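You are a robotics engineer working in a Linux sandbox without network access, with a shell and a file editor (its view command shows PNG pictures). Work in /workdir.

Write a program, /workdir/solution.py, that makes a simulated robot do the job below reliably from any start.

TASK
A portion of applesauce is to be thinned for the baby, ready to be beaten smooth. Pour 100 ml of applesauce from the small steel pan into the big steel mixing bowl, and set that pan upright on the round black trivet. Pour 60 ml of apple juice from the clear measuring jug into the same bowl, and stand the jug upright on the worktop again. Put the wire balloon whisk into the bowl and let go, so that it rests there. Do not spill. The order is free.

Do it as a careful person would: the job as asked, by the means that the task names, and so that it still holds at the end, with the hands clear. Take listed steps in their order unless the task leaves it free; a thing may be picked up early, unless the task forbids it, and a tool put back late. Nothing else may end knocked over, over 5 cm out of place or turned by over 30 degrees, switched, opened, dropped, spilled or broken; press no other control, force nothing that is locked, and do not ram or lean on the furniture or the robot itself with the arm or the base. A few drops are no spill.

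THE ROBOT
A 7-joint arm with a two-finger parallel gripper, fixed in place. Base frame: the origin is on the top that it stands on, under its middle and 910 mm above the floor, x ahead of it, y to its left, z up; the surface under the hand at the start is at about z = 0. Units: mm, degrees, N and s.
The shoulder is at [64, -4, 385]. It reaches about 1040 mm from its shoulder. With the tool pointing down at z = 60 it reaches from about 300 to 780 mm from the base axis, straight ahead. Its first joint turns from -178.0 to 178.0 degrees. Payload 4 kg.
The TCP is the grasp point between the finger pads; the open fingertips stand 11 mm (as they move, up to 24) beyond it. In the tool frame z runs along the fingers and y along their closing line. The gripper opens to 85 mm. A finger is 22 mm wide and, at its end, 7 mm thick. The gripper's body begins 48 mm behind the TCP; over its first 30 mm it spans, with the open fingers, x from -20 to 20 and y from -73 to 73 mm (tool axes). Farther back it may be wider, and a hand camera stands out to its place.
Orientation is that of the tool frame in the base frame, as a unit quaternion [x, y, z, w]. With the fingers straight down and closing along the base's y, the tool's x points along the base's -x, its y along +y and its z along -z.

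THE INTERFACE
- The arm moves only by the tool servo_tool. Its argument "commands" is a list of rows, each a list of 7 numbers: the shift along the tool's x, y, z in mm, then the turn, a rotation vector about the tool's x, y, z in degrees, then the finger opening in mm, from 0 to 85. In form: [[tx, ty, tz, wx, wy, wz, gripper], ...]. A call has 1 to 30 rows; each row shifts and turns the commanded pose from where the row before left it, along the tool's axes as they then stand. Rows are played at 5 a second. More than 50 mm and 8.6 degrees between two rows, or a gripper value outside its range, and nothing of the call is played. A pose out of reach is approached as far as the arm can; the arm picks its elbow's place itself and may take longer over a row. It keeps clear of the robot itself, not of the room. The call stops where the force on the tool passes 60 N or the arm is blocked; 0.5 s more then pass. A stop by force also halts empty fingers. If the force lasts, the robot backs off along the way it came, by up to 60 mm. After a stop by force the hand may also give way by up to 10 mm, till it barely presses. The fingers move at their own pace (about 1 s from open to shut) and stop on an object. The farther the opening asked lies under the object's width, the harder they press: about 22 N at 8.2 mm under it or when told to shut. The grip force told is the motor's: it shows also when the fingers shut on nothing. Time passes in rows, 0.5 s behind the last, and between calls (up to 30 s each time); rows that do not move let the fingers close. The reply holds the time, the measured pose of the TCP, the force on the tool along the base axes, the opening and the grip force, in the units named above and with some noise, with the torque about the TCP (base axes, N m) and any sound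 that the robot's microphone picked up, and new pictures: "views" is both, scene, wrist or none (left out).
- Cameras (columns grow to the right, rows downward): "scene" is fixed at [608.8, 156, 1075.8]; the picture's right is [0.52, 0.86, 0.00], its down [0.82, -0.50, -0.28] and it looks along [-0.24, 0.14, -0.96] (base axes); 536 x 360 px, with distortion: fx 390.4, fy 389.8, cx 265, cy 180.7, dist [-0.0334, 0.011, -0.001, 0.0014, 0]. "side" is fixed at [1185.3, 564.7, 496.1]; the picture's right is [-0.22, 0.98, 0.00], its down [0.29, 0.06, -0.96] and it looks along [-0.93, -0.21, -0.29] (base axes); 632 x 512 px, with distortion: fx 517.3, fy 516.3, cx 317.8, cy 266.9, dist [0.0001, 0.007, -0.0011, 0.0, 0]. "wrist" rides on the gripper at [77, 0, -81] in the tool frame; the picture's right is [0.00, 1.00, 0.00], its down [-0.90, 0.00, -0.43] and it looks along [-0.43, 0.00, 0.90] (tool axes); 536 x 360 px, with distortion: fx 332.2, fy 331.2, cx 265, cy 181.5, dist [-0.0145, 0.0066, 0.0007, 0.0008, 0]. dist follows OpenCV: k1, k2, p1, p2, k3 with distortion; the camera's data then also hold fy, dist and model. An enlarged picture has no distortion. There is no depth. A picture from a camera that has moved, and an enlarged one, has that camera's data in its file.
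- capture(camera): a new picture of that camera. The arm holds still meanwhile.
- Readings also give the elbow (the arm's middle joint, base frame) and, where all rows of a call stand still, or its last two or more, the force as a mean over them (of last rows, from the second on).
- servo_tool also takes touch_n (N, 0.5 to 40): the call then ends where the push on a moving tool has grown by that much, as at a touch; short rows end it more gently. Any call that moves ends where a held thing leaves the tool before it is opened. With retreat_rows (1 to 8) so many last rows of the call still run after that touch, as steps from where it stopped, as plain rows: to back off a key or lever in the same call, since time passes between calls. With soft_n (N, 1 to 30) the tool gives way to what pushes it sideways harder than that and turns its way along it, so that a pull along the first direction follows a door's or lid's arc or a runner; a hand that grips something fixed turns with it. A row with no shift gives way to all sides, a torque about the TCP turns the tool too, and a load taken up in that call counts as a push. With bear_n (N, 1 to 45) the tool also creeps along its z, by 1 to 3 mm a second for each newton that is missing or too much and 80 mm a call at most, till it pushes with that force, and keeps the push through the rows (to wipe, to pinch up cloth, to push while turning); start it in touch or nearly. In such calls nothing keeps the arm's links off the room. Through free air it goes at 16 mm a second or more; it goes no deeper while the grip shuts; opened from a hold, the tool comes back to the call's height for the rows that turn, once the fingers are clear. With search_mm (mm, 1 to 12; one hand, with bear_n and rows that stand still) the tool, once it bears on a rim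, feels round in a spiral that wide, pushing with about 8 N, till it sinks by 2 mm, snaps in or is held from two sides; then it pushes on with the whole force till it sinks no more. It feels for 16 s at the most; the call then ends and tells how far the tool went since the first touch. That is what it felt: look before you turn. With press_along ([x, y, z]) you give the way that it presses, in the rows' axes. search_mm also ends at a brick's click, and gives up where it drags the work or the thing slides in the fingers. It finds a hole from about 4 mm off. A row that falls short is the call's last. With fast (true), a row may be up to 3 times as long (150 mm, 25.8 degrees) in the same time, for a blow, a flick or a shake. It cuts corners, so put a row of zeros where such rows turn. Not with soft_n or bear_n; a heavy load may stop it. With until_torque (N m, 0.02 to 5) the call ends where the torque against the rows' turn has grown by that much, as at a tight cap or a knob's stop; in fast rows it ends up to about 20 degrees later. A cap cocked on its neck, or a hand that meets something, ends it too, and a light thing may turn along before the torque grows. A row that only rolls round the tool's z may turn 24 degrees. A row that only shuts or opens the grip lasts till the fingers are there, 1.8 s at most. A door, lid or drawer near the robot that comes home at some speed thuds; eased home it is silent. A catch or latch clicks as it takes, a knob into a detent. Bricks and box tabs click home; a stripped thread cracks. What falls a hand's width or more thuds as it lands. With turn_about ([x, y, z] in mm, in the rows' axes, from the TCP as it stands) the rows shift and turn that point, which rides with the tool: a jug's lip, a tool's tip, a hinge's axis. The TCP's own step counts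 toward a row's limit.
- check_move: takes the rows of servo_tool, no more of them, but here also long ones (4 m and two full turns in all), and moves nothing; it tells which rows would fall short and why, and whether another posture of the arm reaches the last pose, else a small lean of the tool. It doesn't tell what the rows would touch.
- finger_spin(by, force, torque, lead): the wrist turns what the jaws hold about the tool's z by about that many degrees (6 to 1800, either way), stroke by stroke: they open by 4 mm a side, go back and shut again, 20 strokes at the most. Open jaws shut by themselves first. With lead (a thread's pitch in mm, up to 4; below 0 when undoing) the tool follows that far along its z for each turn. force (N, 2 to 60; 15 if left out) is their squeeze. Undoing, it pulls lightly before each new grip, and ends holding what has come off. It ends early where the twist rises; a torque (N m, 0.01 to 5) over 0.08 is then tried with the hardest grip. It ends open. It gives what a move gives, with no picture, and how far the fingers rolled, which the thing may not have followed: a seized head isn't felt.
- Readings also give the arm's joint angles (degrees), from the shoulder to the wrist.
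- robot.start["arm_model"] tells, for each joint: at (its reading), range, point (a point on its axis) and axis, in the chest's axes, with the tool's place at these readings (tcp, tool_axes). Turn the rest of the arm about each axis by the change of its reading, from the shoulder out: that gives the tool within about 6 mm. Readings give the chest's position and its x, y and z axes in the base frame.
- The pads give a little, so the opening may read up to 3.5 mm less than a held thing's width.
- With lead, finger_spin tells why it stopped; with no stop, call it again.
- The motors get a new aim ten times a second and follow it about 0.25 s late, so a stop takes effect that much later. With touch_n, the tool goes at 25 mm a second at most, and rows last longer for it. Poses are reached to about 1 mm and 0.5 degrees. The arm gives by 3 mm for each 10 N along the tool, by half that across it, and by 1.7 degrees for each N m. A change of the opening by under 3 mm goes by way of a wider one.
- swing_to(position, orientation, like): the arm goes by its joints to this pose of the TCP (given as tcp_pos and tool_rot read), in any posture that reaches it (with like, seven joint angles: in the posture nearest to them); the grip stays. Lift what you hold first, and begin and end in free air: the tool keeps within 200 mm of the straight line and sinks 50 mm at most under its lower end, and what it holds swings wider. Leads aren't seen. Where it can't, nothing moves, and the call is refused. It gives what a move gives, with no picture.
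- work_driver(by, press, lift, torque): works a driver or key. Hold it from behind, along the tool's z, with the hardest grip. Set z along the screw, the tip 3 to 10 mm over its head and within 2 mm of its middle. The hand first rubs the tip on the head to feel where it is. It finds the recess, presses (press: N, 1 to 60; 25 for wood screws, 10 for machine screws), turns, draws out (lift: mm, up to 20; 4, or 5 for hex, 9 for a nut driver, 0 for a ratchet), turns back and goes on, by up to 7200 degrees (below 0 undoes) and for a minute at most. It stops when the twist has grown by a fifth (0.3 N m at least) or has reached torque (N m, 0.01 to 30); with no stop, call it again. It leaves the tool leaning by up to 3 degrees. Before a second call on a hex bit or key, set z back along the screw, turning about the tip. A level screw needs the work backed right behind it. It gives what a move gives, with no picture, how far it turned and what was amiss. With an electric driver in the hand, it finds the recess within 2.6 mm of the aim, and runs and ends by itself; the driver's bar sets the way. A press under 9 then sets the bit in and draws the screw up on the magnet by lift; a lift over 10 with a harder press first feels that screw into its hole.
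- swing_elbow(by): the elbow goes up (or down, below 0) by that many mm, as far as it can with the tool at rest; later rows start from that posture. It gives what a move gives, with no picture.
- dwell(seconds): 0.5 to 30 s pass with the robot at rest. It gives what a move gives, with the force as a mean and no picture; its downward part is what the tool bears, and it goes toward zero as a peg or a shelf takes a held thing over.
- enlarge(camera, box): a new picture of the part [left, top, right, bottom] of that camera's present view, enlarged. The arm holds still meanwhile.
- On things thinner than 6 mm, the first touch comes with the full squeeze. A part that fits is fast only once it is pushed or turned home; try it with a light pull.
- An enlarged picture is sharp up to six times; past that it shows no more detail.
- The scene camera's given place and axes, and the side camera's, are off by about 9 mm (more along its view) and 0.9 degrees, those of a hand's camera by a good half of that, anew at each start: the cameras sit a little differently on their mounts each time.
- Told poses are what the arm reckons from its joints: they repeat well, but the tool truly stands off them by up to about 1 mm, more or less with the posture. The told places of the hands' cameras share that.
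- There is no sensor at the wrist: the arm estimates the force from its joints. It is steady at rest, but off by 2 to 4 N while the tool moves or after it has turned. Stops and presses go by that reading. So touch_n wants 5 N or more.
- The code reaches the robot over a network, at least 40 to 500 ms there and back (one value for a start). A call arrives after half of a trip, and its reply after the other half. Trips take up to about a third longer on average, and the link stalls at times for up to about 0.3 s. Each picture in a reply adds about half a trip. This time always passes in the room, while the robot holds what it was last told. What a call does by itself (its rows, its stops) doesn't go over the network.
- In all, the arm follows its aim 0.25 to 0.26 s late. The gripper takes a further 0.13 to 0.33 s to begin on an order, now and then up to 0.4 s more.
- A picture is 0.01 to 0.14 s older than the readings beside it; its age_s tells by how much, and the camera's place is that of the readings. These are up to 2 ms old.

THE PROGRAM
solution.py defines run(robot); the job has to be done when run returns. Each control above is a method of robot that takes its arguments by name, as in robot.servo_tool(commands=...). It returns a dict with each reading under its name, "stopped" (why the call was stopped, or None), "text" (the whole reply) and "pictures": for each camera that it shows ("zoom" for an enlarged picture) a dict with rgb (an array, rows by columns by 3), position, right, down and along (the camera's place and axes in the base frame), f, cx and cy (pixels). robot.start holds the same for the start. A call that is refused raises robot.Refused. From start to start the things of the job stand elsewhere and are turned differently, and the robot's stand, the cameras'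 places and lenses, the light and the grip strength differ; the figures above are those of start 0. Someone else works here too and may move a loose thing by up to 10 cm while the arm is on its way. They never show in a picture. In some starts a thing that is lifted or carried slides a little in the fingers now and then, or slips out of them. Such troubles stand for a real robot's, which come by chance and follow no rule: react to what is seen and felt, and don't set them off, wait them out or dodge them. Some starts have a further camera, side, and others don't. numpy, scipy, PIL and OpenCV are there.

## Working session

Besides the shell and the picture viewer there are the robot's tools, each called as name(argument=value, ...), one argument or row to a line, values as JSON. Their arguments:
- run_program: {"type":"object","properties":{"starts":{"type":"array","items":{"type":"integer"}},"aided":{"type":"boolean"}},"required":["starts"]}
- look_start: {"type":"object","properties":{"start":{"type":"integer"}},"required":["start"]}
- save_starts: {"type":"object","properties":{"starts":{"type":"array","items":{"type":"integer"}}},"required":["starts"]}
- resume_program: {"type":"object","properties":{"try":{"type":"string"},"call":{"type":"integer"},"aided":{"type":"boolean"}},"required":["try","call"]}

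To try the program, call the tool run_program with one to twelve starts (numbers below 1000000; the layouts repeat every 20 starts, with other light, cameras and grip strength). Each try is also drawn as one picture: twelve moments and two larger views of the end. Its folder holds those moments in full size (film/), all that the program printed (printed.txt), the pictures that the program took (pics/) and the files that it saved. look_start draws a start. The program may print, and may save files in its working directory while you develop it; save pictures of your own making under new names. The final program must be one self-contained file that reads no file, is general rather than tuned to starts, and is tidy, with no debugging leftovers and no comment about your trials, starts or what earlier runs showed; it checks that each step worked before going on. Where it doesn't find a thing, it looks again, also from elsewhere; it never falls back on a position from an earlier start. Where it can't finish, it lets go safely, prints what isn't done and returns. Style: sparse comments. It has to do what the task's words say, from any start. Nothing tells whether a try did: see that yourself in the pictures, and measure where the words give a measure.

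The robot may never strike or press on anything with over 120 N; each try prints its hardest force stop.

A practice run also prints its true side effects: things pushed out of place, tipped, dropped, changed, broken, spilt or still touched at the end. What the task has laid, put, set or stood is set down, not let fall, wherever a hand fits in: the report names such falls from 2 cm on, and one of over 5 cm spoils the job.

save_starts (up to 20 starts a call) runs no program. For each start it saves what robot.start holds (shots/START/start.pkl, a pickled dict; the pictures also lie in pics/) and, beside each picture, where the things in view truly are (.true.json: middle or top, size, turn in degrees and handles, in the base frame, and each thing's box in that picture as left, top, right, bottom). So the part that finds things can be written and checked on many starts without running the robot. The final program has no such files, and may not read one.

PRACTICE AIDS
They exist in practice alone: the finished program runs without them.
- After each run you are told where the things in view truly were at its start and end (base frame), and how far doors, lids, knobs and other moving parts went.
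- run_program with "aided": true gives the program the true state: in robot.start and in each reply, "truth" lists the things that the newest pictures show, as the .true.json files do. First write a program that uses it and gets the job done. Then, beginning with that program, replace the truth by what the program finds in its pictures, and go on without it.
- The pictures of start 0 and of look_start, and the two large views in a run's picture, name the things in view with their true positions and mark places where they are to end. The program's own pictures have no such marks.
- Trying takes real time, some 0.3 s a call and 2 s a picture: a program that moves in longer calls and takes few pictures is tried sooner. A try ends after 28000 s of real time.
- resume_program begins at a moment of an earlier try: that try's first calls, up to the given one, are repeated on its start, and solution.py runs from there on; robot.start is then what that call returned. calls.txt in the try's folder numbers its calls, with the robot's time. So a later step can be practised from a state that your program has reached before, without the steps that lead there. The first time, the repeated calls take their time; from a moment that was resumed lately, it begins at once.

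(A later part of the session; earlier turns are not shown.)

View /tmp/m5.png

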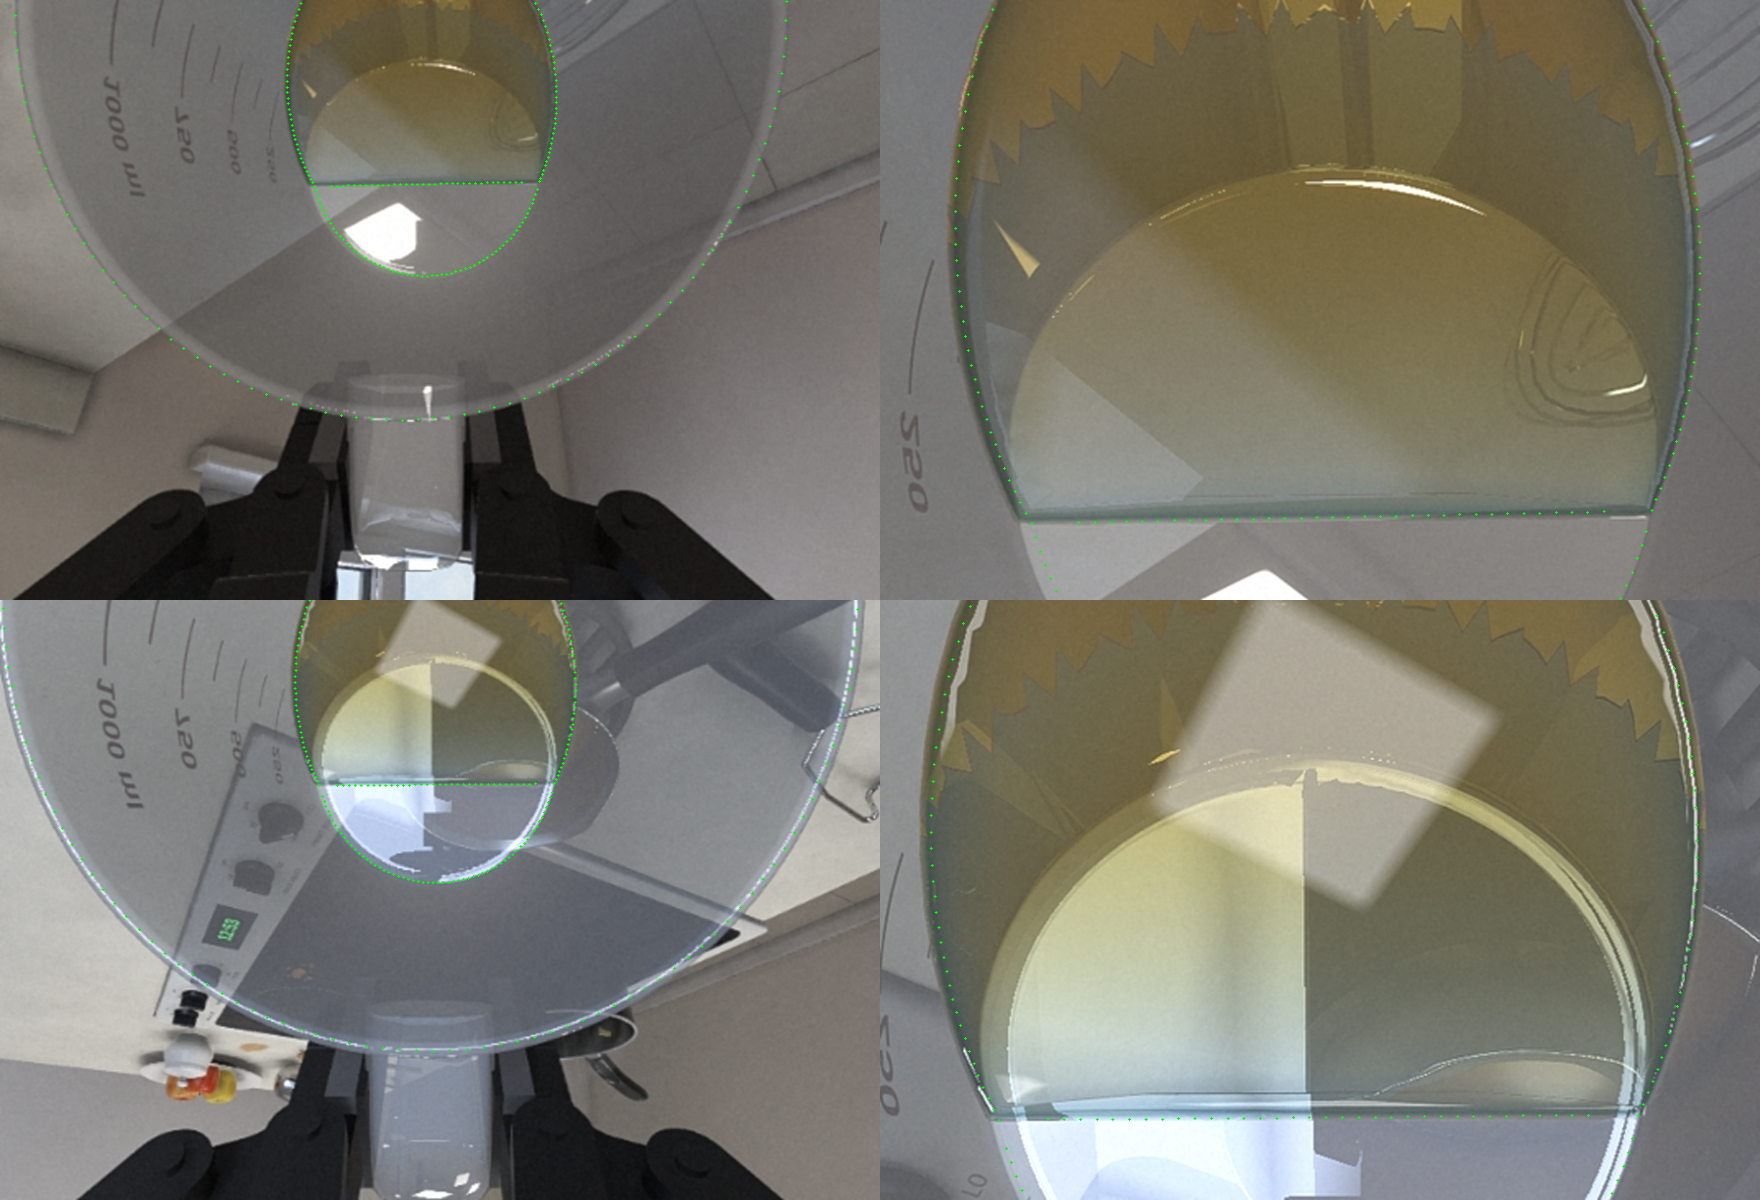

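```bash
cd /workdir; wc -l src/*; cat src/a_head.py src/b_shapes.py
```

```text
   95 src/a_head.py
  266 src/b_shapes.py
  168 src/c_view.py
  239 src/d_arm.py
  252 src/e_sight.py
  448 src/f_job.py
   97 src/z_dev.py
 1565 total
"""Pour applesauce and apple juice into the mixing bowl and rest the whisk in it (mm, degrees, ml)."""
from collections import namedtuple
from contextlib import suppress
from functools import cache
from itertools import product

import cv2
import numpy as np
from scipy import ndimage
from scipy.optimize import brentq, least_squares
from scipy.spatial.transform import Rotation as Rot

SAUCE_ML = 100
JUICE_ML = 60

X, Y, Z = np.eye(3)


class Trouble(Exception):
    """A step did not work."""


class Lost(Trouble):
    """A thing was not found anywhere."""


class Short(Trouble):
    """A move ended short of its goal."""


# ---------------------------------------------------------------- geometry

def unit(v):
    v = np.asarray(v, float)
    return v / (np.linalg.norm(v, axis=-1, keepdims=True) + 1e-12)


def shift(x=0.0, y=0.0, z=0.0):
    T = np.eye(4)
    T[:3, 3] = x, y, z
    return T


def turn(axis, degrees=1.0, about=(0, 0, 0)):
    T = np.eye(4)
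    T[:3, :3] = cv2.Rodrigues(np.radians(np.asarray(axis, float) * degrees))[0]
    T[:3, 3] = about - T[:3, :3] @ about
    return T


def nudge(x):
    return shift(*x[:3]) @ turn(x[3:6])


def inv(T):
    return np.linalg.inv(T)


def apply(T, points):
    return np.asarray(points, float) @ np.swapaxes(T[..., :3, :3], -1, -2) + (T[:3, 3] if T.ndim == 2 else T[:, None, :3, 3])


def standing(x, y, yaw=0.0, z=0.0):
    return shift(x, y, z) @ turn(Z, yaw)


def raised(T, height):
    return shift(z=max(0, height - T[2, 3])) @ T


def heading(v):
    return np.degrees(np.arctan2(v[1], v[0]))


def toward(degrees):
    t = np.radians(degrees)
    return np.stack([np.cos(t), np.sin(t), 0 * t], -1)


def wrap(degrees):
    return (degrees + 180) % 360 - 180


def apart(A, B):
    """Distance and angle between two poses."""
    return np.linalg.norm(A[:3, 3] - B[:3, 3]), np.degrees(Rot.from_matrix(A[:3, :3].T @ B[:3, :3]).magnitude())


def resample(rows, spacing):
    rows = np.asarray(rows, float)
    s = np.r_[0, np.cumsum(np.linalg.norm(np.diff(rows, axis=0), axis=1))]
    at = np.linspace(0, s[-1], int(s[-1] / spacing) + 2)
    return np.stack([np.interp(at, s, column) for column in rows.T], 1)


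# ---------------------------------------------------------------- shapes
# Each thing's frame lies under its axis, with x along the handle (for the whisk: toward the balloon).

def ring(radius, z, spout=None, count=96):
    t = np.linspace(-180, 180, count, endpoint=False)
    if spout:
        at, out, width = spout
        radius = radius + out * np.exp(-(wrap(t - at) / width) ** 2)[:, None]
    return radius * toward(t) + z * Z


def bar_sides(eye, spine):
    """Silhouettes of a bar with an oval section, given by rows of x, z, half width and half thickness."""
    middle = np.c_[spine[:, 0], np.zeros(len(spine)), spine[:, 1]]
    along = unit(np.gradient(middle, axis=0))
    out = unit(np.cross(along, middle - eye))
    wide, thick = spine[:, 2:3] * Y, spine[:, 3:4] * np.cross(along, Y)
    share = unit(np.c_[(out * wide).sum(1), (out * thick).sum(1)])
    half = share[:, :1] * wide + share[:, 1:] * thick
    return [middle + half, middle - half]


def cone_sides(eye, foot, slope, low, high):
    cosine = (foot + slope * eye[2]) / (np.hypot(*eye[:2]) + 1e-9)
    if cosine > 0.8:
        return []
    z = np.linspace(low, high, 24)[:, None]
    return [(foot + slope * z) * toward(heading(eye) + s * np.degrees(np.arccos(cosine))) + z * Z for s in (1, -1)]


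class Hollow(namedtuple("Hollow", "floor radius slope top")):
    """The conical inside of a vessel. A liquid's surface is where up . point = level, in the vessel's frame."""

    def volume(self, up, level):
        z = np.linspace(self.floor, self.top, 1500)
        r = self.radius + self.slope * z
        d = np.clip((level - up[2] * z) / (r * max(np.hypot(*up[:2]), 1e-3)), -1, 1)
        return np.mean(r * r * (np.arccos(-d) + d * np.sqrt(1 - d * d))) * (self.top - self.floor) / 1000

    def level(self, up, volume):
        return brentq(lambda level: self.volume(up, level) - volume, -100, 200)

    def shore(self, up, level):
        """The liquid's edge along the wall and, where the floor lies bare, across it."""
        lean, r = max(np.hypot(*up[:2]), 1e-3), self.radius + self.slope * self.floor
        wet = np.degrees(np.arccos(np.clip((up[2] * self.floor - level) / (r * lean), -0.9999, 0.9999)))
        out = toward(heading(-up) + np.linspace(-wet, wet, 120))
        z = ((level - self.radius * out @ up) / (up[2] + self.slope * out @ up))[:, None]
        wall = (self.radius + self.slope * z) * out + z * Z
        return wall, np.linspace(wall[0], wall[-1], 40)[3:-3]


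class Thing:
    """A kind of thing, known by its outline.

    levels: heights at which the outline is sought; sure: the least fit that counts as found;
    posts: its bulk as upright cylinders (x, radius, bottom, top), rounded off below.
    """
    round, sure, elevation = False, 0.5, 86

    @staticmethod
    def field(image):
        """Edge directions as doubled-angle vectors, of length near 1 for any clear edge, however faint."""
        gy, gx = np.gradient(blur(image, 0.7))
        xx, yy, xy = (blur(g, 0.8) for g in (gx * gx, gy * gy, gx * gy))
        return np.dstack([xx - yy, 2 * xy]) / (xx + yy + 0.5 * blur(xx + yy, 3) + 2)[..., None]

    @classmethod
    def pattern(cls, view, T):
        """The outline as it falls on the nearest of the levels, with the field's value wanted at each point."""
        points, tangents = [], []
        for curve in cls.curves(view, T):
            level = min(cls.levels, key=lambda z: abs(z - curve[:, 2].mean()))
            points.append(view.eye + (curve - view.eye) * (view.eye[2] - level) / (view.eye[2] - curve[:, 2:]))
            tangents.append(np.gradient(points[-1], axis=0))
        tangents = np.concatenate(tangents)
        return np.concatenate(points), -toward(2 * heading(tangents.T))[:, :2] / len(tangents)

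    @classmethod
    def confirm(cls, view, T, score):
        return settle(cls, [view], T)

    @classmethod
    def recheck(cls, view, T):
        """The pose from a close view that may show only a part of the thing; None if it is not there."""
        fitted, fit = refine(cls, [view], T)
        rival, rival_fit = settle(cls, [view], fitted)
        beaten = rival_fit > fit + 0.03 and max(apart(rival, T)) > 10
        return fitted if fit > cls.sure - 0.18 and max(apart(fitted, T)) < 10 and not beaten else None

    @classmethod
    def curves(cls, view, T):
        return [apply(T, c) for c in cls.outline(apply(inv(T), view.eye))]

    @staticmethod
    def looks_right(view, T):
        return True


class Bowl(Thing):
    name, radius, height, middle = "mixing bowl", 129.6, 124.7, (0, 0, 110)
    round, levels = True, (5, 125)
    posts = [(0, 130, 118, 125)]
    foot, floor, rise = 54.7, 5.2, 0.91

    @staticmethod
    def shore(radius):
        return ring(radius, Bowl.floor + Bowl.rise * max(0, radius - Bowl.foot))

    @staticmethod
    def volume(radius):
        return np.pi * Bowl.rise * (radius ** 3 - Bowl.foot ** 3) / 3000

    @staticmethod
    def outline(eye):
        return [ring(Bowl.radius, Bowl.height, count=150), ring(123.1, 121.7, count=100), ring(50, 4, count=40)]


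class Trivet(Thing):
    name, radius, height, middle = "trivet", 90.5, 18, (0, 0, 15)
    round, levels, sure = True, (15,), 0.6
    posts = [(0, 91, 0, 18)]

    @staticmethod
    def outline(eye):
        return [ring(Trivet.radius, 14.5)]

    @staticmethod
    def looks_right(view, T):
        inside, outside = (view.colour(apply(T, ring(r, 15))).sum() for r in (84, 115))
        return inside < 0.65 * outside


class Pan(Thing):
    name, radius, height, middle = "pan", 68.25, 71.9, (70, 0, 70)
    levels, sure, elevation, yaw_step = (73,), 0.7, 70, 2
    posts = [(0, 72, 0, 72), (115, 22, 48, 80), (160, 24, 60, 90), (202, 20, 72, 98)]
    lip = np.array([0, -75.6, 71.9])
    lip_ahead, lip_heights = 8, ((0, 15, 36), (225, 215, 158))
    handle = resample([(92, 58, 12, 9), (110, 63, 11.3, 9), (130, 68, 13, 9), (160, 76, 15, 9),
                       (190, 84, 15.3, 9), (208, 89, 14.5, 8)], 4)

    @staticmethod
    def outline(eye):
        return [ring(Pan.radius, Pan.height, (-90, 7.4, 15.8))] + bar_sides(eye, Pan.handle)

    @staticmethod
    def looks_right(view, T):
        return view.is_orange(apply(T, ring(25, 50)))


class Jug(Thing):
    name, radius, height, middle = "jug", 59.9, 145.3, (10, 0, 85)
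    levels, sure, elevation, yaw_step = (8, 142), 0.55, 55, 4
    posts = [(0, 60, 0, 146), (-55, 17, 110, 146), (88, 16, 22, 140)]
    lip = np.array([-70.5, 0, 145.3])
    foot, slope = 50.4, 0.0654
    hollow = Hollow(floor=4.0, radius=47.3, slope=slope, top=145.3)
    lip_ahead, lip_heights = -22, ((0, 38, 52, 62, 74), (298, 245, 205, 180, 162))
    handle = resample([(x, z, 11, 6) for x, z in
                       [(64, 133), (82, 133), (91, 130), (96, 122), (97, 110), (95, 34)]], 4)

    @staticmethod
    def outline(eye):
        rim = np.roll(ring(Jug.radius, Jug.height, (180, 11, 17.6), 288), 30, axis=0)
        return ([rim[:60], rim[60::3], ring(Jug.foot, 3, count=48)]
                + bar_sides(eye, Jug.handle) + cone_sides(eye, Jug.foot, Jug.slope, 10, 125))

    @staticmethod
    def looks_right(view, T):
        return not view.is_orange(apply(T, ring(35, 120)), 1.5)


class Whisk(Thing):
    """Wires and glints make no steady outline, so the whisk is known as a patch of fine detail on plain ground."""
    name, middle = "whisk", (0, 0, 20)
    levels, sure, yaw_step = (19,), 0.78, 2
    posts = [(x, 22, 0, 30) for x in (-125, -85, -45, -5)] + [(x, 30, 0, 53) for x in (40, 80, 115)]
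    profile = np.array([(-143, 3), (-136, 10), (-26, 10.7), (-18, 5), (0, 7), (20, 11), (40, 16), (60, 21.5),
                        (80, 25.5), (97, 27), (108, 26), (118, 23.7), (130, 17.5), (138, 11), (144, 2)])

    @staticmethod
    def field(image):
        image = np.log(image + 30)
        detail = blur((blur(image, 0.6) - blur(image, 1.2)) ** 2, 0.9)
        return (detail / (detail + 0.3 * blur(detail, 3) + 3 * np.median(detail) + 1e-5))[..., None]

    @classmethod
    @cache
    def patches(cls, step):
        """A grid of points, which of them the whisk covers, and how much detail at the others counts against it."""
        x, y = np.meshgrid(np.arange(-200, 201.0, step), np.arange(-60, 61.0, step))
        body = np.abs(y) < np.interp(x, *cls.profile.T, left=-1, right=-1)
        away = ndimage.distance_transform_edt(~body, sampling=(step, 0.5 * step))
        return np.stack([x, y, 19 + 0 * x], -1), body, ((away > 4) & (away < 20)) * (1 + 4 * (np.abs(y) < 10))

    @classmethod
    def pattern(cls, view, T):
        points, body, around = cls.patches(1)
        used = body + around > 0
        return apply(T, points[used]), (body / body.sum() - around / around.sum())[used, None]

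    @classmethod
    def detail_in(cls, view, T, *parts):
        """The mean detail in each part of the grid; nan where too little of the part is seen."""
        uv = view.project(apply(T, cls.patches(2)[0]))
        detail, seen = cls.field(sample(view.grey, uv))[..., 0], view.shows(uv)
        return [np.average(detail, weights=part * seen) if np.count_nonzero(part * seen) > 40 else np.nan for part in parts]

    @classmethod
    def confirm(cls, view, T, score):
        points, body, around = cls.patches(2)
        x, y, _ = np.moveaxis(points, -1, 0)
        parts = [x < -80, np.abs(x + 50) < 30, np.abs(x - 10) < 30] + [(x > 60) & (np.abs(y - k) < 8) for k in (-17, 0, 17)]
        ends = cls.detail_in(view, T, *[(around > 1) & (k * x > 150) for k in (-1, 1)])
        return T, score + np.nanmin(cls.detail_in(view, T, *(body & parts)) + [0.6]) - np.nan_to_num(ends, nan=0.2).mean()

    @classmethod
    def contrast(cls, view, T):
        return np.nan_to_num(np.subtract(*cls.detail_in(view, T, *cls.patches(2)[1:])))

    @classmethod
    def recheck(cls, view, T):
        shifts = np.array(list(product(range(-40, 41, 8), range(-14, 15, 2))))
        contrast = np.array([cls.contrast(view, T @ shift(*xy)) for xy in shifts])
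        near = contrast * (np.abs(shifts) <= (8, 6)).all(1)
        return T @ shift(0, shifts[near.argmax(), 1] / 2) if near.max() > max(0.23, 0.85 * contrast.max()) else None

    @staticmethod
    def looks_right(view, T):
        through, around = (view.colour(apply(T @ shift(97), ring(r, 25))).sum() for r in (17, 55))
        return 0.6 < through / around < 1.1


def finger_outline(grow=0.0):
    """The silhouette of the open fingers as the hand's camera sees it, in the tool frame."""
    tip, half, inner, outer = 11 + grow, 9.7 + grow, 42.5 - grow, 50.8 + grow
    corners = np.array([(half, outer, tip - 12), (half, outer, tip), (half, inner, tip), (-half, inner, tip), (-half, inner, tip - 28)])
    return [np.linspace(a, b, count + 2)[1:-1] * (1, side, 1)
            for side in (1, -1) for a, b, count in zip(corners, corners[1:], (6, 6, 14, 18))]


Grip = namedtuple("Grip", "tool opening gaps leeway", defaults=[10])


def hand_at(x, z, pitch):
    """The tool at (x, 0, z), closing along y and pointing toward -x, pitch degrees below level."""
    return shift(x, 0, z) @ turn(Y, 270 - pitch)


def whisk_grips():
    """Grips round the handle, as deep as the fingertips can go without touching the worktop."""
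    for x, flip, pitch, lean in product((-45, -110), (0, 180), (66, 78, 90, 102, 114), (0, -10, 10, -20, 20)):
        on_axis = shift(x, 0, 20 + 0.07 * x) @ turn(X, lean) @ turn(Z, flip) @ hand_at(0, 0, pitch)
        depth = min(14, (on_axis[2, 3] - 2.5 - np.abs(on_axis[2, :2]) @ (11, 27)) / -on_axis[2, 2])
        if depth > 5:
            yield Grip(on_axis @ shift(z=depth - 24), 40, (16, 26))


PAN_GRIP = Grip(hand_at(106, 62, 48), 60, (17, 30))
PAN_PINCH = [Grip(hand_at(110, 68, 90) @ turn(Z, flip), 55, (17, 30)) for flip in (0, 180)]
JUG_GRIP = Grip(hand_at(75.5, 125, 72), 48, (16, 26), 15)
JUG_PINCH = [Grip(turn(Z, side * at) @ shift(56.5) @ turn(Z, lean) @ hand_at(0, 134, pitch), 36, (1, 14))
             for side in (1, -1) for at in range(35, 146, 15) for lean in (90, -90) for pitch in (42, 55, 70)]
WHISK_GRIPS = list(whisk_grips())
```

```bash
cd /workdir; cat src/c_view.py src/d_arm.py
```

```text
# ---------------------------------------------------------------- pictures

class View:
    """A picture with its camera; mount corrects the camera's told pose, in the camera's own axes."""

    def __init__(self, pic, mount=np.eye(4)):
        self.rgb = np.asarray(pic["rgb"], np.float32)
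        self.grey = self.rgb.mean(2)
        self.smooth = blur(self.rgb, 0.7)
        self.linear = blur((self.rgb / 255) ** 2.2, 0.7)
        self.told = shift(*pic["position"])
        self.told[:3, :3] = Rot.from_matrix(np.array([pic["right"], pic["down"], pic["along"]]).T).as_matrix()
        self.f = np.array([pic["f"], pic.get("fy", pic["f"])])
        self.c = np.array([pic["cx"], pic["cy"]])
        self.dist = np.array(pic.get("dist", np.zeros(5)), float)
        self.size = np.array(self.rgb.shape[1::-1])
        self.visible = np.pad(np.ones(self.size[::-1] - 10, np.float32), 5)
        self.correct(mount)

    def correct(self, mount):
        T = self.told @ mount
        self.eye, self.axes = T[:3, 3], T[:3, :3]

    def project(self, points):
        c = (np.asarray(points, float) - self.eye) @ self.axes
        depth = np.maximum(c[..., 2], 1.0)
        x, y = np.clip(c[..., 0] / depth, -2, 2), np.clip(c[..., 1] / depth, -2, 2)
        k1, k2, p1, p2, k3 = self.dist
        r2 = x * x + y * y
        k = 1 + r2 * (k1 + r2 * (k2 + r2 * k3))
        return np.stack([x * k + 2 * p1 * x * y + p2 * (r2 + 2 * x * x),
                         y * k + 2 * p2 * x * y + p1 * (r2 + 2 * y * y)], -1) * self.f + self.c

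    def hide(self, points):
        cv2.fillConvexPoly(self.visible, cv2.convexHull(self.project(points).astype(np.int32)), 0)

    def shows(self, uv):
        return sample(self.visible, uv) > 0.99

    def pixels_per_mm(self, point):
        return self.f[0] / max((point - self.eye) @ self.axes[:, 2], 50)

    def colour(self, points):
        return np.median(sample(self.smooth, self.project(points)), axis=0)

    def is_orange(self, points, ratio=1.35):
        red, _, blue = self.colour(points)
        return red > ratio * blue


def sample(image, uv):
    flat = np.asarray(uv, np.float32).reshape(len(uv), -1, 2)
    out = cv2.remap(image, flat[..., 0], flat[..., 1], cv2.INTER_LINEAR, borderMode=cv2.BORDER_REPLICATE)
    return out.reshape(uv.shape[:-1] + image.shape[2:])


def blur(image, sigma):
    return cv2.GaussianBlur(image, (0, 0), sigma)


def level_grid(centre, cells, step, z=0.0):
    axis = np.arange(-cells, cells + 1) * step
    return np.stack(np.meshgrid(axis + centre[0], axis + centre[1], z), -1)[:, :, 0]


def locate(thing, view, centre, span, count=3):
    """Poses of a thing standing within span of centre, with how well each fits, best first."""
    step = np.clip(1 / view.pixels_per_mm(np.r_[centre[:2], 0]), 2.0, 3.0)
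    yaws = [0] if thing.round else np.arange(0, 360, thing.yaw_step)
    patterns = [thing.pattern(view, standing(*centre[:2], yaw, centre[2])) for yaw in yaws]
    half = int(max(np.abs(points - centre)[:, :2].max() for points, _ in patterns) / step) + 2
    grid = level_grid(centre, int(span / step) + half, step)
    fields = {}
    for z in thing.levels:
        uv = view.project(grid + z * Z)
        fields[z] = np.float32(thing.field(sample(view.grey, uv)) * view.shows(uv)[..., None])
    best, best_yaw = -np.inf, 0
    for yaw, (points, values) in zip(yaws, patterns):
        cells = np.rint((points - centre) / step).astype(int) + half
        score = 0
        for z, field in fields.items():
            on = np.abs(points[:, 2] - z) < 1
            template = np.zeros((2 * half + 1, 2 * half + 1, field.shape[2]), np.float32)
            np.add.at(template, (cells[on, 1], cells[on, 0]), values[on])
            score = score + cv2.matchTemplate(field, template, cv2.TM_CCORR)
        best, best_yaw = np.maximum(best, score), np.where(score > best, yaw, best_yaw)
    peaks = np.argwhere((best == ndimage.maximum_filter(best, 15)) & (best > 0.03))
    found = [(standing(*grid[r + half, c + half, :2], best_yaw[r, c], centre[2]), best[r, c])
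             for r, c in sorted(peaks, key=lambda peak: -best[tuple(peak)])[:4 * count]]
    found = [(T, score) for T, score in found if thing.looks_right(view, T)][:count]
    return sorted((thing.confirm(view, T, score) for T, score in found), key=lambda item: -item[1])


Edges = namedtuple("Edges", "at normal weight seen")


def find_edges(view, curves, reach):
    """For each point of the curves, the picture's edge within reach pixels across it."""
    lines = [view.project(c) for c in curves]
    uv = np.concatenate(lines)
    along = unit(np.concatenate([np.gradient(line, axis=0) for line in lines]))
    normal = along[:, ::-1] * (1, -1)
    s = np.arange(-reach - 1, reach + 1.01, 0.5)
    patch = sample(view.linear, uv[:, None, None] + s[:, None, None] * normal[:, None, None]
                   + np.arange(-3, 4)[:, None] * along[:, None, None])
    patch *= 116 / (patch.mean((1, 2, 3), keepdims=True) + 0.005) ** 0.55  # place edges in linear light, weigh in grey levels
    across = np.linalg.norm((patch[:, 2:] - patch[:, :-2]).mean(2), axis=-1) / 3 ** 0.5
    lengthwise = np.linalg.norm(patch[:, 1:-1, 4:].mean(2) - patch[:, 1:-1, :3].mean(2), axis=-1) / 4 / 3 ** 0.5
    g, s = across[:, 1:-1], s[2:-2]
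    peak = (g >= across[:, 2:]) & (g >= across[:, :-2]) & (g > 2.5 * lengthwise[:, 1:-1])
    merit = np.minimum(g, 8 + 0.1 * g) * peak * np.exp(-0.85 * (s / reach) ** 2)
    i, k = np.arange(len(uv)), merit.argmax(1)
    a, b, c = across[i, k], across[i, k + 1], across[i, k + 2]
    offset = s[k] + 0.25 * np.clip((a - c) / (a - 2 * b + c - 1e-9), -1, 1)
    seen = view.shows(uv)
    return Edges(uv + offset[:, None] * normal, normal, np.clip((b - 0.8) / 2, 0, 1) * seen * peak[i, k], seen)


def misfit(view, curves, edges):
    return ((view.project(np.concatenate(curves)) - edges.at) * edges.normal).sum(1)


def support(parts, least=0.6):
    """The share of the curves' visible points that lie on an edge; it drops where less than least is visible."""
    edges = [find_edges(view, curves, 2) for view, curves in parts]
    found = sum((e.weight * (np.abs(misfit(*part, e)) < 1.5)).sum() for part, e in zip(parts, edges))
    return found / sum(max(e.seen.sum(), least * len(e.seen)) for e in edges)


def align(model, spread, reaches=(8, 5, 3, 2, 2), start=None):
    """Fit the parameters of model(x) -> [(view, curves)] to the edges; also gives the support."""
    spread = np.asarray(spread, float)
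    x = np.zeros(len(spread)) if start is None else start
    for reach in reaches:
        edges = [find_edges(view, curves, reach) for view, curves in model(x)]

        def residuals(x):
            return np.concatenate([misfit(*part, e) * e.weight for part, e in zip(model(x), edges)] + [x / spread])

        x = least_squares(residuals, x, loss="cauchy", f_scale=max(0.5, reach / 4), x_scale=spread, max_nfev=12).x
    return x, support(model(x), 0.3)


def refine(thing, views, T, reaches=(8, 5, 3, 2, 2)):
    """Fit a standing thing's place and yaw."""
    outlines = [thing.outline(apply(inv(T), view.eye)) for view in views]

    def model(x):
        return [(view, [apply(T @ standing(*x), c) for c in curves]) for view, curves in zip(views, outlines)]

    x, found = align(model, [10, 10] if thing.round else [10, 10, 10], reaches)
    return T @ standing(*x), found


def settle(thing, views, T):
    """The best pose of any yaw at about the place of T, with its support."""
    def fit(T):
        return support([(view, thing.curves(view, T)) for view in views])

    poses = [refine(thing, views, T, (4, 3, 2))[0]]
    if not thing.round and fit(poses[0]) > 0.5 * thing.sure:
        turned = [poses[0] @ turn(Z, yaw) for yaw in np.arange(0, 360, thing.yaw_step)]
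        fits = np.array([fit(T) for T in turned])
        fits *= fits == ndimage.maximum_filter1d(fits, 7, mode="wrap")
        poses += [refine(thing, views, turned[k], (3, 2))[0] for k in np.argsort(-fits)[:3]]
    return max(((T, fit(T)) for T in poses), key=lambda item: item[1])


# ---------------------------------------------------------------- arm

class Chain:
    """Forward and inverse kinematics, for batches, from the arm model that the robot reports."""

    def __init__(self, start):
        model = start["arm_model"]
        origin, axes = np.array(start["chest position"]), np.array(start["chest axes"])
        self.at = np.array(model["at"], float)
        self.lo, self.hi = np.array(model["range"], float).T
        self.point = np.array(model["point"]) @ axes + origin
        self.axis = unit(np.array(model["axis"]) @ axes)
        self.tcp = np.array(model["tcp"]) @ axes + origin
        self.tool = Rot.from_matrix((np.array(model["tool_axes"]) @ axes).T).as_matrix()
        self.cross = np.array([np.cross(np.eye(3), a) for a in self.axis])

    def forward(self, q):
        t = np.radians(q - self.at)[..., None, None]
        turns = np.eye(3) + np.sin(t) * self.cross + (1 - np.cos(t)) * (self.cross @ self.cross)
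        R, p = np.broadcast_to(np.eye(3), (len(q), 3, 3)), np.zeros((len(q), 3))
        points, axes = [], []
        for j in range(7):
            points.append(R @ self.point[j] + p)
            axes.append(R @ self.axis[j])
            R = R @ turns[:, j]
            p = points[-1] - R @ self.point[j]
        return R @ self.tcp + p, R @ self.tool, np.stack(points, 1), np.stack(axes, 1)

    def inverse(self, q, T):
        """Joint angles nearest to q for the poses T, how far they miss, and the joints' places."""
        lo, hi = self.lo + 4, self.hi - 4
        for _ in range(6):
            p, R, points, axes = self.forward(q)
            error = np.c_[T[:, :3, 3] - p, 300 * Rot.from_matrix(T[:, :3, :3] @ R.transpose(0, 2, 1)).as_rotvec()]
            miss = np.linalg.norm(error, axis=1)
            if miss.max() < 1:
                break
            J = np.concatenate([np.cross(axes, p[:, None] - points), 300 * axes], 2)
            for _ in range(2):
                dq = np.degrees(J @ np.linalg.solve(J.transpose(0, 2, 1) @ J + 100 * np.eye(6), error[..., None]))[..., 0]
                J = J * ~(((q >= hi) & (dq > 0)) | ((q <= lo) & (dq < 0)))[..., None]
            q = np.clip(q + dq / np.maximum(1, np.abs(dq).max(1, keepdims=True) / 25), lo, hi)
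        return q, miss, points


def spin_between(A, B):
    quat = Rot.from_matrix(B[..., :3, :3] @ np.swapaxes(A[..., :3, :3], -1, -2)).as_quat()
    return wrap(2 * np.degrees(np.arctan2(quat[..., 2], quat[..., 3])))


def between(A, B, spin, t):
    """Poses at the shares t of the way from A to B, turning by spin about the vertical."""
    spin, t = np.reshape(spin, (-1, 1)), np.reshape(t, (-1, 1))
    a, b = Rot.from_matrix(A[..., :3, :3]), Rot.from_matrix(B[..., :3, :3])
    lean = (a.inv() * Rot.from_rotvec(-spin * Z, degrees=True) * b).as_rotvec()
    T = A + t[..., None] * (B - A)
    T[:, :3, :3] = (Rot.from_rotvec(t * spin * Z, degrees=True) * a * Rot.from_rotvec(t * lean)).as_matrix()
    return T


def gap_to_posts(points, posts):
    """Level and upward distances from points to upright cylinders (x, y, top, radius, ...)."""
    offset = points[..., None, :] - posts[:, :3]
    return np.linalg.norm(offset[..., :2], axis=-1) - posts[:, 3], offset[..., 2]


class Arm:
    """Plans and plays moves. While something is held, poses are those of the held thing."""
    BLOCKED = 1000
    HAND = np.array([(0, 0, 0, 22), (0, 42, -55, 26), (0, -42, -55, 26), (0, 0, -100, 42), (77, 0, -95, 25),
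                     (-52, 0, -120, 30), (55, 25, -165, 28), (55, -25, -165, 28), (0, 0, -160, 46), (0, 0, -235, 48)])
    LINK_RADIUS, CLUTTER_HEIGHT, STAND_RADIUS = 52, 125, 290
    CORNER = (-20, -435)  # the camera mast rises behind the arm, and a wall to its right

    def __init__(self, robot):
        self.robot = robot
        self.chain = Chain(robot.start)
        self.base = self.chain.point[0] * (1, 1, 0)
        self.opening = 85
        self.held, self.grip, self.least_gap = None, np.eye(4), 0
        self.read(robot.start)

    def read(self, reply):
        self.tool = shift(*reply["tcp_pos"])
        self.tool[:3, :3] = Rot.from_quat(reply["tool_rot"]).as_matrix()
        self.q = np.array(reply["joint angles"], float)
        self.gap = reply["finger_gap"]
        return reply

    @property
    def pose(self):
        return self.tool @ inv(self.grip)

    def upright(self, tool):
        """A high pose with the fingers straight down, from which tool is reached without a further spin."""
        out = (apply(tool, -310 * Z) - self.base) * (1, 1, 0)
        place = self.base + unit(out) * np.clip(np.linalg.norm(out), 400, 600) + 270 * Z
        return shift(*place) @ turn(Z, spin_between(turn(Y, 180), tool)) @ turn(Y, 180)

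    def room(self, tool, joints, posts):
        """How far the arm, the hand and a thing held upright stay from the obstacles."""
        links = np.concatenate([np.linspace(joints[:, a], joints[:, a + 2], 5, axis=1)[:, 1:] for a in (1, 3)], 1)
        hand = apply(tool, self.HAND[:, :3])
        balls, radii = np.concatenate([links, hand], 1), np.r_[[self.LINK_RADIUS] * 8, self.HAND[:, 3]]
        side, above = gap_to_posts(balls, posts)
        side = np.hypot(side + posts[:, 3], (posts[:, 4] - balls[..., 2:]).clip(0)) - posts[:, 3]
        room = [np.hypot(side.clip(0), above.clip(0)).min(2) - radii,
                links[..., 2] - self.LINK_RADIUS - self.CLUTTER_HEIGHT,
                (balls[..., :2] - self.CORNER).min(2) - radii]
        if self.held:
            T = tool @ inv(self.grip)
            x, radius, low, _ = np.transpose(self.held.posts)
            side, above = gap_to_posts(apply(T, np.c_[x, 0 * x, low]), posts)
            room.append(np.maximum(side - radius[:, None], above).min(2) + 1e3 * (T[:, 2, 2:3] < 0.99))
        return np.concatenate(room, 1).min(1)

    def strain(self, q, tool, room):
        """A cost for awkward postures and for nearness to obstacles and to the clutter around the robot's stand."""
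        hand = apply(tool, self.HAND[1:, :3])
        side, above = gap_to_posts(hand, np.array([[*self.base[:2], self.CLUTTER_HEIGHT, self.STAND_RADIUS]]))
        over_stand = (np.maximum(side, above)[..., 0] - self.HAND[1:, 3]).min(1)
        slack = np.minimum(q - self.chain.lo, self.chain.hi - q)
        posture = 4 * ((1 - slack / 25).clip(0) ** 2).sum(1) + (q[:, 2] / 80) ** 2 + 3 * (1 - q[:, 1] / 22).clip(0) ** 2
        return posture + 4 * (1 - room / 25).clip(0, 1) ** 2 + (-over_stand / 20).clip(0)

    def rehearse(self, q, A, B, posts, either_way):
        """Follow each leg from A to B, also the long way round if allowed; gives the end angles, cost and spin."""
        count, A, B = len(q), A @ self.grip, B @ self.grip
        spin = spin_between(A, B)
        if either_way:
            spin, q, A, B = np.r_[spin, spin - np.copysign(360, spin)], np.r_[q, q], np.r_[A, A], np.r_[B, B]
        worst, travel = 0, 0
        leeway = np.minimum(self.room(A, self.chain.forward(q)[2], posts) - 3, 0)
        for t in np.linspace(0, 1, 7 + int(np.abs(spin).max() / 30))[1:]:
            T = between(A, B, spin, t)
            new, miss, joints = self.chain.inverse(q, T)
            room = self.room(T, joints, posts)
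            worst = np.maximum(worst, self.strain(new, T, room) + self.BLOCKED * ((miss > 3) | (room < leeway * (t < 1))))
            q, travel = new, travel + np.abs(new - q).max(1)
        cost = worst + travel / 200
        best = cost.reshape(-1, count).argmin(0) * count + np.arange(count)
        return q[best], cost[best], spin[best]

    def posture(self, uprights):
        """Joint angles, with the elbow on top, for poses with the fingers straight down."""
        q = np.tile([0.0, 40, 0, 80, 0, 60, 0], (len(uprights), 1))
        q[:, 0] = heading((uprights[:, :3, 3] - self.base).T)
        q[:, 6] = spin_between(self.chain.forward(q)[1], uprights)
        return self.chain.inverse(q, uprights)[0]

    def follow(self, routes, posts):
        """The cost of each route (BLOCKED or more where it fails) and the joint angles at its end.

        An empty hand swings to its route's first pose by the joints; a full one gets there upright.
        """
        routes = np.array(routes).swapaxes(0, 1)
        count = routes.shape[1]
        if self.held:
            q, routes = np.tile(self.q, (count, 1)), np.r_[np.tile(self.pose, (1, count, 1, 1)), routes]
        else:
            q = self.posture(routes[0])
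        cost = np.zeros(count)
        for leg, (A, B) in enumerate(zip(routes, routes[1:])):
            alive = cost < self.BLOCKED
            if alive.any():
                q[alive], more, _ = self.rehearse(q[alive], A[alive], B[alive], posts, self.held and leg == 0)
                cost[alive] += more
        return cost, q

    def choose(self, routes, posts, dislike=0):
        cost = self.follow(routes, posts)[0] + dislike
        if cost.min() >= self.BLOCKED:
            raise Trouble("the arm finds no clear way")
        return int(cost.argmin())

    @staticmethod
    def path(A, B, speed, rate, spin=None, grip=np.eye(4)):
        """One pose per row, easing in and out; speed and rate are the tool's most mm and degrees in a row."""
        spin = spin_between(A, B) if spin is None else spin
        probe = between(A, B, spin, np.linspace(0, 1, 21)) @ grip
        length, angle = 20 * np.max([apart(a, b) for a, b in zip(probe, probe[1:])], axis=0)
        pace = np.r_[0.5, np.ones(max(int(np.ceil(max(length / speed, angle / rate))) - 1, 0)), 0.5]
        return list(between(A, B, spin, np.cumsum(pace) / pace.sum()))

    def play(self, poses, **options):
        tools = [self.tool] + [T @ self.grip for T in poses]
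        steps = [inv(a) @ b for a, b in zip(tools, tools[1:])]
        rows = [np.r_[s[:3, 3], Rot.from_matrix(s[:3, :3]).as_rotvec(degrees=True), self.opening].tolist() for s in steps]
        for first in range(0, len(rows), 30):
            reply = self.read(self.robot.servo_tool(commands=rows[first:first + 30], **options))
            if self.held:
                self.feel_hold(reply)
            if reply["stopped"] and "touch_n" in options:
                return reply
            if reply["stopped"]:
                raise Trouble(f"a move was stopped: {reply['stopped']}")
        distance, angle = apart(self.tool, tools[-1])
        if distance > 15 or angle > 6:
            raise Short("a move fell short")
        return reply

    def feel_hold(self, reply):
        if reply["grip_force"] < 5:
            self.read(self.robot.dwell(seconds=1.5))
        if self.gap < self.least_gap:
            name, self.held, self.grip, self.opening = self.held.name, None, np.eye(4), 30
            self.read(self.robot.servo_tool(commands=[[0, 0, -1, 0, 0, 0, self.opening]] * 3))
            raise Trouble(f"the {name} slipped out of the fingers")

    def move(self, T, speed=40, rate=8, spin=None, **options):
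        return self.play(self.path(self.pose, T, speed, rate, spin, self.grip), **options)

    def travel(self, route, speed, rate, spin=None):
        stops = route @ self.grip
        tools = self.path(self.tool, stops[0], speed, rate, spin)
        for a, b in zip(stops, stops[1:]):
            tools += self.path(a, b, speed, rate)
        self.play(tools @ inv(self.grip))

    def carry(self, route, posts):
        self.travel(route, 26, 6, self.rehearse(self.q[None], self.pose[None], route[0][None], posts, True)[2][0])

    def swing(self, q):
        """Go by the joints; a refused swing is split up, and its last short piece is a straight move."""
        (place,), (axes,), _, _ = self.chain.forward(q[None])
        try:
            reply = self.robot.swing_to(position=place.tolist(), orientation=Rot.from_matrix(axes).as_quat().tolist(), like=q.tolist())
        except self.robot.Refused:
            if np.abs(q - self.q).max() < 25:
                return self.move(shift(*place) @ turn(Rot.from_matrix(axes).as_rotvec(degrees=True)))
            self.swing((q + self.q) / 2)
            return self.swing(q)
        if self.read(reply)["stopped"]:
            raise Trouble(f"a move was stopped: {reply['stopped']}")

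    def fingers(self, opening):
        self.opening = opening
        self.play([self.pose] * 3)
```

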